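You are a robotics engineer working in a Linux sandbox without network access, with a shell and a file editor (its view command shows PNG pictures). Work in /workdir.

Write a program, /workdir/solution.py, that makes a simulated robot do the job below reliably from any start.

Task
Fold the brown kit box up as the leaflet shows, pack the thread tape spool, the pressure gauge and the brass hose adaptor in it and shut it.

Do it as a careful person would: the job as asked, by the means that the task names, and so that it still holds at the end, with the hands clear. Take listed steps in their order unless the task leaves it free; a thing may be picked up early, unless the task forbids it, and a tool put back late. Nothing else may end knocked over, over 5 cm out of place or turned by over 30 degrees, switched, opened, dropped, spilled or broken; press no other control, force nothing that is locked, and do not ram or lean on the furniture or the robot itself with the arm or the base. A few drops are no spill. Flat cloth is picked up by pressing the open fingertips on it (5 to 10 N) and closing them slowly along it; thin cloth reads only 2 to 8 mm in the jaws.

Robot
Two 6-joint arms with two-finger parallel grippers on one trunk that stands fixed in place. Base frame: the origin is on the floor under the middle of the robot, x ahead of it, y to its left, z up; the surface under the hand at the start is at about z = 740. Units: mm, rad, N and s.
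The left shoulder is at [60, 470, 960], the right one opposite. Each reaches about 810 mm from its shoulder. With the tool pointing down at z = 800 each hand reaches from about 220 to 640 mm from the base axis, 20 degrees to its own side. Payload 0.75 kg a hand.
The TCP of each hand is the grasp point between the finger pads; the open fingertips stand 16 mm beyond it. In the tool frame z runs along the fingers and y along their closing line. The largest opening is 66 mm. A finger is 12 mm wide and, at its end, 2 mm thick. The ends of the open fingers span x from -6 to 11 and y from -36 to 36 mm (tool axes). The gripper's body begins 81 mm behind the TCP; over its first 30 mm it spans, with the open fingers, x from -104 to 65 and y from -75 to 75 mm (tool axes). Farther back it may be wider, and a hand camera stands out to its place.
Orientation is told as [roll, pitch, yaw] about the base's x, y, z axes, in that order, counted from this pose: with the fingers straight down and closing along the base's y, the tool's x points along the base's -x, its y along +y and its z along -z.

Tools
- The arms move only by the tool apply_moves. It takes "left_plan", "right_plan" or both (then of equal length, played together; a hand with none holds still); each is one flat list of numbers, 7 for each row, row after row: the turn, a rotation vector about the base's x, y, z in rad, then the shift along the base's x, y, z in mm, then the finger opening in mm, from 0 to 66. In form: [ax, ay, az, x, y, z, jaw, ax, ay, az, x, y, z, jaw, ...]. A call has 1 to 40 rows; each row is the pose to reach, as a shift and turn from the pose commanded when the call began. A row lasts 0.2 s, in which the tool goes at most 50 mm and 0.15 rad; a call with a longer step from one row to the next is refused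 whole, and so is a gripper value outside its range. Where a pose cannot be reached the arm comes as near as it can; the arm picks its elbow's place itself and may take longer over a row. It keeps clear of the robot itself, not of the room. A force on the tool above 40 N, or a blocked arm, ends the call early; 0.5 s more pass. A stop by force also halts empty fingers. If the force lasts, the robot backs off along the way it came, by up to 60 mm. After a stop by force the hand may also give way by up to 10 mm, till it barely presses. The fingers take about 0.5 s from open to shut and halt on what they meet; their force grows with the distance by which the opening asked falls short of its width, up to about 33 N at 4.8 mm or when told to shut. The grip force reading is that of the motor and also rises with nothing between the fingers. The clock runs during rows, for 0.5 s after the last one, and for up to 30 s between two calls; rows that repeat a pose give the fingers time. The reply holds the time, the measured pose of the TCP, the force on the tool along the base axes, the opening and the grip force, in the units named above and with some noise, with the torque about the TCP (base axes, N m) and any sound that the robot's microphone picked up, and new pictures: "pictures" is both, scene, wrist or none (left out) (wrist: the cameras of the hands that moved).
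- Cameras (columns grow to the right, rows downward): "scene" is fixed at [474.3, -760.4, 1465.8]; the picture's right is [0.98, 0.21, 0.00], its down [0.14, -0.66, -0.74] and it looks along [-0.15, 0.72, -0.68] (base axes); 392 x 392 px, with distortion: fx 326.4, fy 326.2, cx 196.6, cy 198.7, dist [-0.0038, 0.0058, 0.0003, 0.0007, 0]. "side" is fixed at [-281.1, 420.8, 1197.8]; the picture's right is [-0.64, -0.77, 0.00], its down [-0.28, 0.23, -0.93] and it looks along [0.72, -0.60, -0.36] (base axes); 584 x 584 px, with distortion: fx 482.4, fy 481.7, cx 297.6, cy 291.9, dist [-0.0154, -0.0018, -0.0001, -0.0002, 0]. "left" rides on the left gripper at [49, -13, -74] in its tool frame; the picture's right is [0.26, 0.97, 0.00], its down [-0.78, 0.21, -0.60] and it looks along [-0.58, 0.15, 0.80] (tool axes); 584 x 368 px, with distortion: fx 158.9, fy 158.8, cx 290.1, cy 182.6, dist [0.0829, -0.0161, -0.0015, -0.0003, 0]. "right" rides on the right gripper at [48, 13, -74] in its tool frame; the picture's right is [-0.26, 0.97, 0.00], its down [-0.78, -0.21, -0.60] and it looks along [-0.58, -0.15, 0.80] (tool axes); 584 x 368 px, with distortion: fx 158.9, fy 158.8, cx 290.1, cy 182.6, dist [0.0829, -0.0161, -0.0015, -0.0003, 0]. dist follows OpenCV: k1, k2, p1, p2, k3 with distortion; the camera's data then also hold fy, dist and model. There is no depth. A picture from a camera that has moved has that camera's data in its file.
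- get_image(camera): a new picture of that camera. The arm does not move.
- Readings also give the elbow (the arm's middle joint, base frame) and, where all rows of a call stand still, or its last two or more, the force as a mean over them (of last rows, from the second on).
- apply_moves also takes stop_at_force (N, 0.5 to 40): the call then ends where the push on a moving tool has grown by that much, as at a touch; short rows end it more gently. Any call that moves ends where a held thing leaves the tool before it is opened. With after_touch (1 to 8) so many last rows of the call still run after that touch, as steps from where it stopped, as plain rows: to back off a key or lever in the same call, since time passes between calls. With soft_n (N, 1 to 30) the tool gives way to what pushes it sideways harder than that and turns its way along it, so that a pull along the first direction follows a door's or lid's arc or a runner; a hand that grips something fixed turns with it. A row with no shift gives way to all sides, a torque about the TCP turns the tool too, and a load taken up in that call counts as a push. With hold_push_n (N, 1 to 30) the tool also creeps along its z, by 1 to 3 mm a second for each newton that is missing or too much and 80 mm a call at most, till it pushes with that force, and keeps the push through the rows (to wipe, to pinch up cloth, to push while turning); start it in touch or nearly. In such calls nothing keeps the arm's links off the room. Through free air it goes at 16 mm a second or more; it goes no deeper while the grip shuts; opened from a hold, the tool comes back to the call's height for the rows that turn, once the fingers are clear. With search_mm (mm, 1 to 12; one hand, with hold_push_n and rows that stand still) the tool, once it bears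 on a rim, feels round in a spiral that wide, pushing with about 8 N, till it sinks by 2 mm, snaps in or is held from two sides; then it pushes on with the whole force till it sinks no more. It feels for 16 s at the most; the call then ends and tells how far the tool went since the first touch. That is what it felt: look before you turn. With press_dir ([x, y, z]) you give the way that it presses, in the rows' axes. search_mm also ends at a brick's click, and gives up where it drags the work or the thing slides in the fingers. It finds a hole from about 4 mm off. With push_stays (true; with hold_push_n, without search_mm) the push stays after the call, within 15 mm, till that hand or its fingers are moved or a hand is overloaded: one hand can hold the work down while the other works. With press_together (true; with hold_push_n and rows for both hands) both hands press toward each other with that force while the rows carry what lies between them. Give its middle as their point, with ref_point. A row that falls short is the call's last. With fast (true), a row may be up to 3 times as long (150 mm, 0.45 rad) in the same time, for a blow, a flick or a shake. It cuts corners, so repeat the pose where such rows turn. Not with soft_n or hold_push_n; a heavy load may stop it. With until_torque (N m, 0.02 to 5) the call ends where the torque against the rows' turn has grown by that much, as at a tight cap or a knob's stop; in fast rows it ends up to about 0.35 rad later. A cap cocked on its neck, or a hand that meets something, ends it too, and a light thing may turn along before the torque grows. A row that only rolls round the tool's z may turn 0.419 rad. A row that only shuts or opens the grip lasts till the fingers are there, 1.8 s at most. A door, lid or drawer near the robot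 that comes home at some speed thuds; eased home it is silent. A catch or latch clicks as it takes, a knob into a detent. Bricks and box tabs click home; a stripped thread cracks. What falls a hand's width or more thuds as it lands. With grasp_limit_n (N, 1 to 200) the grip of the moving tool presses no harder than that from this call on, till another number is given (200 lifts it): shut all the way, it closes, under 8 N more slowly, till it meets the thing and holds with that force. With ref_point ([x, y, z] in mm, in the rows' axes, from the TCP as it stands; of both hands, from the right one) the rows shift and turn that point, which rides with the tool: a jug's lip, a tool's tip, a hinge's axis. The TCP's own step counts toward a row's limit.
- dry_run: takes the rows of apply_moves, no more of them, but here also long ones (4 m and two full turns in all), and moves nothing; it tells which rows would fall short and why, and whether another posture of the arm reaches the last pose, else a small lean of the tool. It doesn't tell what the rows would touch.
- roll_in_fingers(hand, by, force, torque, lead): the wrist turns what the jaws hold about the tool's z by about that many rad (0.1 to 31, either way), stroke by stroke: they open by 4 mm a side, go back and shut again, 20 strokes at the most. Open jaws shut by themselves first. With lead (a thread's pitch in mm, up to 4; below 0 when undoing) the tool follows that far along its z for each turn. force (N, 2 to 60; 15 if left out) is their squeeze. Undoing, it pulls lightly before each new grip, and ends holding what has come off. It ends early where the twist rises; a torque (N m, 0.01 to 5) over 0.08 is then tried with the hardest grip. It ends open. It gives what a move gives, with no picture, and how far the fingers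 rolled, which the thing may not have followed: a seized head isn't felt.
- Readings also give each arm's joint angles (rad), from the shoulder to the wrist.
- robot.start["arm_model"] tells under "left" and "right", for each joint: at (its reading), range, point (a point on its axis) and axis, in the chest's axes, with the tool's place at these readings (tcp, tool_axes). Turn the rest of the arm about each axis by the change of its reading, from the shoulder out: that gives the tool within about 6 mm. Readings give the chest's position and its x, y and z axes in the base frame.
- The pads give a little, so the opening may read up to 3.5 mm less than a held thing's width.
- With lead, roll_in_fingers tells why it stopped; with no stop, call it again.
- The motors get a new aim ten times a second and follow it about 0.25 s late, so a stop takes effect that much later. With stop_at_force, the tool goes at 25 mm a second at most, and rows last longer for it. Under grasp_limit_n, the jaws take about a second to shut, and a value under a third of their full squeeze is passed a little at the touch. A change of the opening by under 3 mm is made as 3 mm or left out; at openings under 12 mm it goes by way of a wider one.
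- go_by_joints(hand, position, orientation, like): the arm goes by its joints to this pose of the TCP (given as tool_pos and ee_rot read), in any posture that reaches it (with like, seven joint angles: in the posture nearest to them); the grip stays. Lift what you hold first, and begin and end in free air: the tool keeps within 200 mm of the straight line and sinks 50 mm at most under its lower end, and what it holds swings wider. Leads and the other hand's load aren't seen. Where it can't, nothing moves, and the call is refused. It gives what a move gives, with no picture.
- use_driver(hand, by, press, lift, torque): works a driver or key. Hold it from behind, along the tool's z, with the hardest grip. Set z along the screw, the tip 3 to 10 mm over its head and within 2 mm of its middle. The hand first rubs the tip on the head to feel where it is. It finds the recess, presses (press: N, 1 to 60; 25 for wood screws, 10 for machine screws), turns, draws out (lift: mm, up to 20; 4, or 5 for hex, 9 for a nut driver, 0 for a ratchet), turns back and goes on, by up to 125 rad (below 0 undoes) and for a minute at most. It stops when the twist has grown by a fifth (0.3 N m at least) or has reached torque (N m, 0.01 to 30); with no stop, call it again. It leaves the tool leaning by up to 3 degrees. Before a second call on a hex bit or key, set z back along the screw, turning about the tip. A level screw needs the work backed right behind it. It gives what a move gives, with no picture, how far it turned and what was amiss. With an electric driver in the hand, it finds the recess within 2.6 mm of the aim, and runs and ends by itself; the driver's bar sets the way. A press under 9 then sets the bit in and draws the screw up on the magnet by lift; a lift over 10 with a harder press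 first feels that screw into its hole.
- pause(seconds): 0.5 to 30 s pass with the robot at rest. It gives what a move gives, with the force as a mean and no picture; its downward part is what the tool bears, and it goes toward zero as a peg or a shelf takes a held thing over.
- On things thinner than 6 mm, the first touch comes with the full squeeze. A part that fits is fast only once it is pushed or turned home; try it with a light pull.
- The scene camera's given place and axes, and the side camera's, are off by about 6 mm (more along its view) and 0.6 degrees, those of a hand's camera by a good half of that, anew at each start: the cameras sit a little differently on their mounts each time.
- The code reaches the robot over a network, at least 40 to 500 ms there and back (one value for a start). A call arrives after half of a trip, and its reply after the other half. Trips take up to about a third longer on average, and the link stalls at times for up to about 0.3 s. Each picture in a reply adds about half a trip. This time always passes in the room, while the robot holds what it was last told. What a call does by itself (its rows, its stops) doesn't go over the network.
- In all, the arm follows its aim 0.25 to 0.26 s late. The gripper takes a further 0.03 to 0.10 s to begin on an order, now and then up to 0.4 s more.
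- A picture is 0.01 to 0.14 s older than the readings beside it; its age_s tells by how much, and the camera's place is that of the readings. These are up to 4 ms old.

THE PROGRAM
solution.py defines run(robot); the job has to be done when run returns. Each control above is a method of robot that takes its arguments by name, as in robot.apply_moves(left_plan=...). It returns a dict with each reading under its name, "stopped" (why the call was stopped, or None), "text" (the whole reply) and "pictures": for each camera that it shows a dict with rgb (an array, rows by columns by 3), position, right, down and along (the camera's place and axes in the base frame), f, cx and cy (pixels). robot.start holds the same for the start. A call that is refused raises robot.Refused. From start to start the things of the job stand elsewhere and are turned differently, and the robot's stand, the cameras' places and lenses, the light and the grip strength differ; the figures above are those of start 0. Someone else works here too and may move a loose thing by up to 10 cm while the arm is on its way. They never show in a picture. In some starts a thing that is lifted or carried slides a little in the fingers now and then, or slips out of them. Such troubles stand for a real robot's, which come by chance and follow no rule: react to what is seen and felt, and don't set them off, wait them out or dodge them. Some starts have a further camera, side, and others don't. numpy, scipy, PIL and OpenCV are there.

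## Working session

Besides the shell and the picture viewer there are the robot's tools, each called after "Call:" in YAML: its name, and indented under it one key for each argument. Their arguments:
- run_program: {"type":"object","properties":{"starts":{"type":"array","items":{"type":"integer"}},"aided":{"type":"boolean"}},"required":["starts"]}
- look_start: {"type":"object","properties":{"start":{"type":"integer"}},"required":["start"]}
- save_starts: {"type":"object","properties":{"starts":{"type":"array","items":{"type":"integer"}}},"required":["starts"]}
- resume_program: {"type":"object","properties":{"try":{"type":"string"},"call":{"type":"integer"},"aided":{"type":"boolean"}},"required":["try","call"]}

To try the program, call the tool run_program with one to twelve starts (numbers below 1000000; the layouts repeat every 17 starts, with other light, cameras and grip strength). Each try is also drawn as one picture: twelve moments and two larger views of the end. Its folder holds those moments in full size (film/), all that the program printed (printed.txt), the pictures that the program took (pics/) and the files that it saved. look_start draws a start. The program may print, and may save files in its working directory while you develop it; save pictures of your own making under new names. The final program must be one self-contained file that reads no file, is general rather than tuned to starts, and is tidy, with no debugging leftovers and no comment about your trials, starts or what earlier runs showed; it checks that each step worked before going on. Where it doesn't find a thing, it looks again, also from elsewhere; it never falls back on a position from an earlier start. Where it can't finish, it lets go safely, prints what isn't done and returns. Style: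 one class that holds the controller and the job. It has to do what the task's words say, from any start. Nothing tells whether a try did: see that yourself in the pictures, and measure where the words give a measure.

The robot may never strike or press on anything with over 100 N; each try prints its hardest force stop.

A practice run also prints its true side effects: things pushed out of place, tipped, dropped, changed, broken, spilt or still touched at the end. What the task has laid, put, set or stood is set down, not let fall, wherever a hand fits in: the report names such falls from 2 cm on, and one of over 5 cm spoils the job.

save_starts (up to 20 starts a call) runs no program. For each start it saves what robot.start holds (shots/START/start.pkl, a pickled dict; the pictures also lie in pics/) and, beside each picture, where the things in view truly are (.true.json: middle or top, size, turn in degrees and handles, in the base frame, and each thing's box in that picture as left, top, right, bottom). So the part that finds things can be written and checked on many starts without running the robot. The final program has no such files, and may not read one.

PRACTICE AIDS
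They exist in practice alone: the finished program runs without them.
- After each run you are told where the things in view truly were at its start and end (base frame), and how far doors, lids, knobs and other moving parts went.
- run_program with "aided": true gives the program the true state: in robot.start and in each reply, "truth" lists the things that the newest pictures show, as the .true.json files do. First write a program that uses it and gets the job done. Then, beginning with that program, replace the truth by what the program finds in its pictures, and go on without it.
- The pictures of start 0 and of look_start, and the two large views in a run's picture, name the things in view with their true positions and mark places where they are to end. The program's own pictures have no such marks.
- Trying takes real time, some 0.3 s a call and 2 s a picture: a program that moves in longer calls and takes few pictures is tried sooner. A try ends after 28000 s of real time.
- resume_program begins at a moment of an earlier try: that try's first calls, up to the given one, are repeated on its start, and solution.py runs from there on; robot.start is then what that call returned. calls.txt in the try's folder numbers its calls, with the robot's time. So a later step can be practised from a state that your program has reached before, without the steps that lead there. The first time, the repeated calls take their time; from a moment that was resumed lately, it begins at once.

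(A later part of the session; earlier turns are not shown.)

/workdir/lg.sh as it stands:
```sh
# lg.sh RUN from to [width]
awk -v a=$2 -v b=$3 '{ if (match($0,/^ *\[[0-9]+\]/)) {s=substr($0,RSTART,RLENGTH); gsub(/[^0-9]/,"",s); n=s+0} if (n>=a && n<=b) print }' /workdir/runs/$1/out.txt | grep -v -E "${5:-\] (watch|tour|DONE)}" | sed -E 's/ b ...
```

```bash
cd /workdir && sh lg.sh 057_start9 43 91 230 '\] (watch|tour|DONE|search|angle)'; echo START3; sh lg.sh 057_start3 60 113 200 '\] (watch|tour|DONE|search|angle|part)';  echo; sh lg.sh 057_start3 295 336 200 '\] (watch|tour|DONE|search|angle|part)'; echo START2; grep -o "^\[[0-9]*\] [a-z ]*\|side-:\[[^]]*\]" runs/057_start2/out.txt | grep -B1 "side-:" | tr '\n' ' ' | cut -c1-900
```

```text
[43] measure side- 95 64.9 48 95.4
[43] inspected side- l tip (-35.8 32.8 213.5) miss (0.3 -0.4 -0.5) F (1.2 -0.9 -3.1) jaw 0 (1.9 -0.3 0.1) {side-:[95.4 96.4] front ear-:[-43.1 -44.6] back ear-:[-43.1 -24.8]}
== state 43 fold the side- t 112.1 cpu 9
[43] team inf None [None None]
[43] place (435.9 14.7 -0.1) [3 [(404.9 14.7 -0.9)]] 26
[43] shift left (435.9 14.7 -0.1) (404.9 14.7 -0.9)
[47] team 1.7 right [13 944]
[54] at edge r tip (115.3 27.6 0.4) miss (-2.9 -1.9 -1.9) F (14.1 -17.9 10.1) jaw 32.3 (-3.6 1.4 -0.8) {}
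[56] lifted r tip (42.2 21.5 29) miss (-62.8 -8 -9) F (-1.5 5.3 -4.7) jaw 29.9 (-3.6 1.4 -0.8) {side+:[4.1 -0]}
[57] measure side+ 4 31 31 4.1
[57] rest r tip (132.2 29.6 49.8) miss (1.6 1.6 2.2) F (-0.7 4.9 -3.3) jaw 29.9 (-2.3 1.5 -0.7) {}
   [59] stopped stopped in row 12 (right hand): the arm was blocked (hand on something outside); the commanded pose is now the measured one [-1.8, 0.7, 3.8] [-6.2, -5, 0.4]
While trying to fold the side+: a move ended early (stopped in row 12 (right hand): the arm was blocked (hand on something outside); the commanded pose is now the measured one).
[68] part adaptor (337.8 -375.1 0) 0.8 (342 -387 -4.6)
[69] part spool (450.2 -372.9 0) 0.8 (454 -380 1.2)
[70] part gauge (482.7 -250 2.3) 1 (481 -247 -3.9)
[70] team 1.5 right [13 944]
[77] at edge r tip (114.9 30.2 0.9) miss (-3.4 0.6 -1.4) F (13 -13.4 8.6) jaw 32.3 (-2.7 0.7 -0.4) {}
[79] lifted r tip (62 30.2 40.2) miss (-43.1 0.6 2.1) F (4 2.9 -1.8) jaw 30.8 (-2.7 -0.3 -1.4) {side+:[96.8 3.1]}
[80] rest r tip (131.6 29.8 50) miss (-0.5 3.5 2.9) F (0.1 9.5 -4.4) jaw 29.9 (-2.1 0.7 -0.5) {side+:[48.7 17]}
[83] pressed r tip (34.6 -19.4 28.5) miss (-0.9 -4.2 1.7) F (5.9 -6.3 19.2) jaw 29 (-2.1 1.7 -0.5) {side+:[151.1 17] front ear+:[-41.8 0] back ear+:[-41.8 0]}
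[86] dwelt r tip (31.1 -19.7 21.6) miss (-4.4 -4.6 -5.2) F (3.8 -0.1 12.2) jaw 29.5 (-2.1 1.7 0.5) {side+:[159.9 17] front ear+:[-75.4 0] back ear+:[-75.4 0]}
[91] measure side+ 95 18 18 95.2
[91] inspected side+ l tip (-1.8 -2.1 212.4) miss (0.7 -1.1 3.2) F (-2.7 -0.7 -3) jaw 0 (-2 1.7 0) {side+:[95.2 93] front ear+:[-42.5 -24] back ear+:[-42.5 -37.3]}
== state 91 fold the side+ t 247.4 cpu 22
[91] team 0.6 left [5 5161]
START3
[62] dragged l tip (-14.3 13.2 1.5) miss (2 3.1 -0.9) F (3.8 9.3 8.4) jaw 0 (4 0.6 0.4) {}
[64] team 1.3 right [22 3347]
[71] at edge r tip (-118.3 31.1 4.1) miss (0.4 1.6 0.3) F (-19.3 0.9 2) jaw 31.4 (2 0.6 0.7) {}
[73] lifted r tip (-103.9 29.3 38.2) miss (1.6 -0.2 -1.3) F (-11.3 1.4 1.8) jaw 29.8 (2 1.6 0.7) {}
[74] measure side- 0 27.5 27.5 -0
[74] rest r tip (-132.4 29.3 48.6) miss (-1.8 -0.3 -0.4) F (10.9 -0.4 -3.5) jaw 29.8 (1.4 0.6 0.7) {}
[77] at edge r tip (-117.6 27.3 3.5) miss (1 -2.2 -0.3) F (-17.2 -0.1 1.5) jaw 31.7 (1.4 0.6 0.7) {}
[79] lifted r tip (-102.5 26.9 38.5) miss (3.1 -2.6 -1.1) F (-12.2 0.4 1.1) jaw 29.8 (1.4 0.6 0.7) {}
[80] measure side- 0 28.5 28.5 -0
[80] rest r tip (-132.2 29.1 48.8) miss (-1.2 -0.6 -0.1) F (11.9 -0.6 -2.9) jaw 29.8 (1.4 -0.1 0.7) {}
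[83] at edge r tip (-116.9 27.2 4) miss (1.8 -2.3 0.1) F (-13.9 -0.6 2.1) jaw 32.5 (1.4 -0.1 0.7) {}
[85] lifted r tip (-102.2 28.5 39) miss (3.3 -0.9 -0.6) F (-12 -0.1 0.7) jaw 30 (1.4 -0.1 0.7) {side-:[2.2 -0.6]}
[86] measure side- 0 25.9 25.9 2.2
[86] rest r tip (-130.9 31.3 49.7) miss (0.4 1.8 0.9) F (9.9 -0.9 -3.2) jaw 30 (1.2 0.6 0.7) {}
[88] AGAIN fold the side-
[88] team 0.9 right [22 3347]
[95] at edge r tip (-117.9 27.8 3.6) miss (0.8 -1.7 -0.2) F (-18.9 1 3.5) jaw 31.5 (1.7 1.1 0.8) {}
[97] lifted r tip (-106.6 27.6 34.3) miss (-1.1 -1.9 -5.3) F (-16.9 -0.6 3.3) jaw 30.8 (1.7 1.1 0.8) {side-:[40.8 2]}
[98] rest r tip (-131.4 29.5 47.5) miss (-0.2 -0.2 -1.3) F (11.2 -0.9 -2.8) jaw 30 (1.7 0.5 0.8) {side-:[16.4 16.2]}
[101] pressed r tip (-38.1 -14.8 31.3) miss (-1.6 0.6 3.2) F (-4 -0 15.5) jaw 29.4 (1.7 0.5 0.8) {side-:[148.5 16.2] front ear-:[-32.6 0] back ear-:[-32.6 0]}
[106] dwelt r tip (-38.2 -14.9 24) miss (-1.8 0.5 -4.1) F (-2.6 0.7 11.1) jaw 28.7 (1.7 0.5 0.8) {side-:[158.4 16.2] front ear-:[-70.5 0] back ear-:[-70.5 0]}
[113] measure side- 90 3.9 3.9 94.4
[113] inspected side- l tip (-1.4 -11.2 211.1) miss (-2.8 0.3 0.2) F (2.3 11.2 -3.1) jaw 0 (4.2 0.4 0.6) {side-:[94.4 91.9] front ear-:[-39.5 -36.7] back ear-:[-39.5 -36.9]}
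== state 113 fold the side- t 245.5 cpu 15
[113] team 4.9 left [28 516]
[113] place (413.2 122.4 1) [2.5 [(444.2 91.4 1.6)]] 14
[113] shift left (413.2 122.4 1) (444.2 91.4 1.6)

[295] measure wing+ 95 13.4 13.4 95.3
[295] inspected wing+ l tip (22 219.4 122.6) miss (1.2 0.5 -1.7) F (3.5 -5.9 -2.4) jaw 0 (0.1 -0.7 -0.2) {wing+:[95.3 93.2]}
== state 295 fold the wing+ t 733.2 cpu 51
[295] team inf None [None None]
[295] place (478.1 37.3 0.5) [4.4 [(571.1 99.3 1.5)]] 26
[299] gripped l tip (-162.5 73.4 2.2) miss (-0.1 -0.1 -0.4) F (-0.6 -0.7 4.2) jaw 41.2 (0.1 -0.7 -0.2) {}
[299] aside adaptor left 3 (299.9 29.7 0) (360 400 744)
[303] put l tip (56.5 378.1 1.9) miss (-1.7 1.1 -0.7) F (-1.3 0.1 13.9) jaw 41.2 (0.1 -0.7 -0.2) {}
[305] shift left (478.1 37.3 0.5) (571.1 99.3 1.5)
[309] team 2 right [8 546]
[316] at edge r tip (-103.3 196.8 -0.4) miss (1.9 2 -1.2) F (-12.4 2.9 1.4) jaw 31.9 (-0.3 1.9 0.1) {}
[318] lifted r tip (-82.7 206.4 30.5) miss (10 11.5 -2) F (-11.6 6 0.9) jaw 30 (-0.3 1.9 0.1) {wing-:[5.2 0]}
[319] measure wing- 0 18.4 18.4 5.2
[319] rest r tip (-117.1 194.5 45.9) miss (0.9 0.8 0.5) F (11.1 -5.9 -2.6) jaw 30 (-1.1 0.9 -0.1) {}
[322] at edge r tip (-102.8 195.2 0.8) miss (2.5 0.3 0) F (-13.3 1.9 4.2) jaw 32.7 (-1.1 0.9 -0.1) {}
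[324] lifted r tip (-93.7 195.3 25.6) miss (-1 0.4 -6.9) F (-16.8 6 1) jaw 31.2 (-1.1 1.9 -0.1) {wing-:[42.9 1.4]}
[325] rest r tip (-118.7 195.6 45.6) miss (-1.1 -0 -0.2) F (9.9 -6.7 -2.8) jaw 30.2 (-0.8 1.8 0.1) {wing-:[18.1 18.6]}
[328] pressed r tip (-36.1 206.7 18.6) miss (-0.7 1.8 -2.8) F (3.2 -2.7 5) jaw 29.8 (-0.8 1.8 0.1) {wing-:[159 18.6]}
[331] dwelt r tip (-37.3 207.7 15.7) miss (-1.9 2.8 -5.7) F (0.6 -0.8 4.6) jaw 29.8 (-0.8 1.8 0.1) {wing-:[163 18.6]}
[336] measure wing- 95 4.9 2.9 97.2
[336] inspected wing- l tip (-9.7 161.4 128.2) miss (0.8 -0.5 0.3) F (0.1 -1.4 -4.5) jaw 0 (-0.1 0.6 -0.3) {wing-:[97.2 97]}
== state 336 fold the wing- t 849.7 cpu 62
[336] team 14.7 left [16 154]
[336] place (571.9 100.6 1.5) [10.1 [(540.9 38.6 1.3)]] 33
[336] shift left (571.9 100.6 1.5) (540.9 38.6 1.3)
START2
[47] lifted r tip  side-:[10.9 -0.0] -- [51] at edge r tip  side-:[2.4 6.6] [53] lifted r tip  side-:[48.5 6.6] [54] rest r tip  side-:[21.0 20.0] [57] pressed r tip  side-:[151.8 20.0] -- [60] dwelt r tip  side-:[159.4 20.0] -- [65] inspected side side-:[94.8 93.1] -- [90] turned l tip  side-:[85.8 93.7] -- [119] inspected front ear side-:[84.8 92.7] -- [141] inspected front ear side-:[84.8 92.6] -- [156] rest r tip  side-:[84.8 92.5] -- [161] rolled r tip  side-:[90.5 92.5] 
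```

```bash
cd /workdir && python3 show.py 057_start0 "[187,214,243,319]" 2 1.1 && cp v/a.png v/b.png && python3 show.py 057_start9 "[277,307,415,432]" 2 1.1
```

```text
(no output)
```

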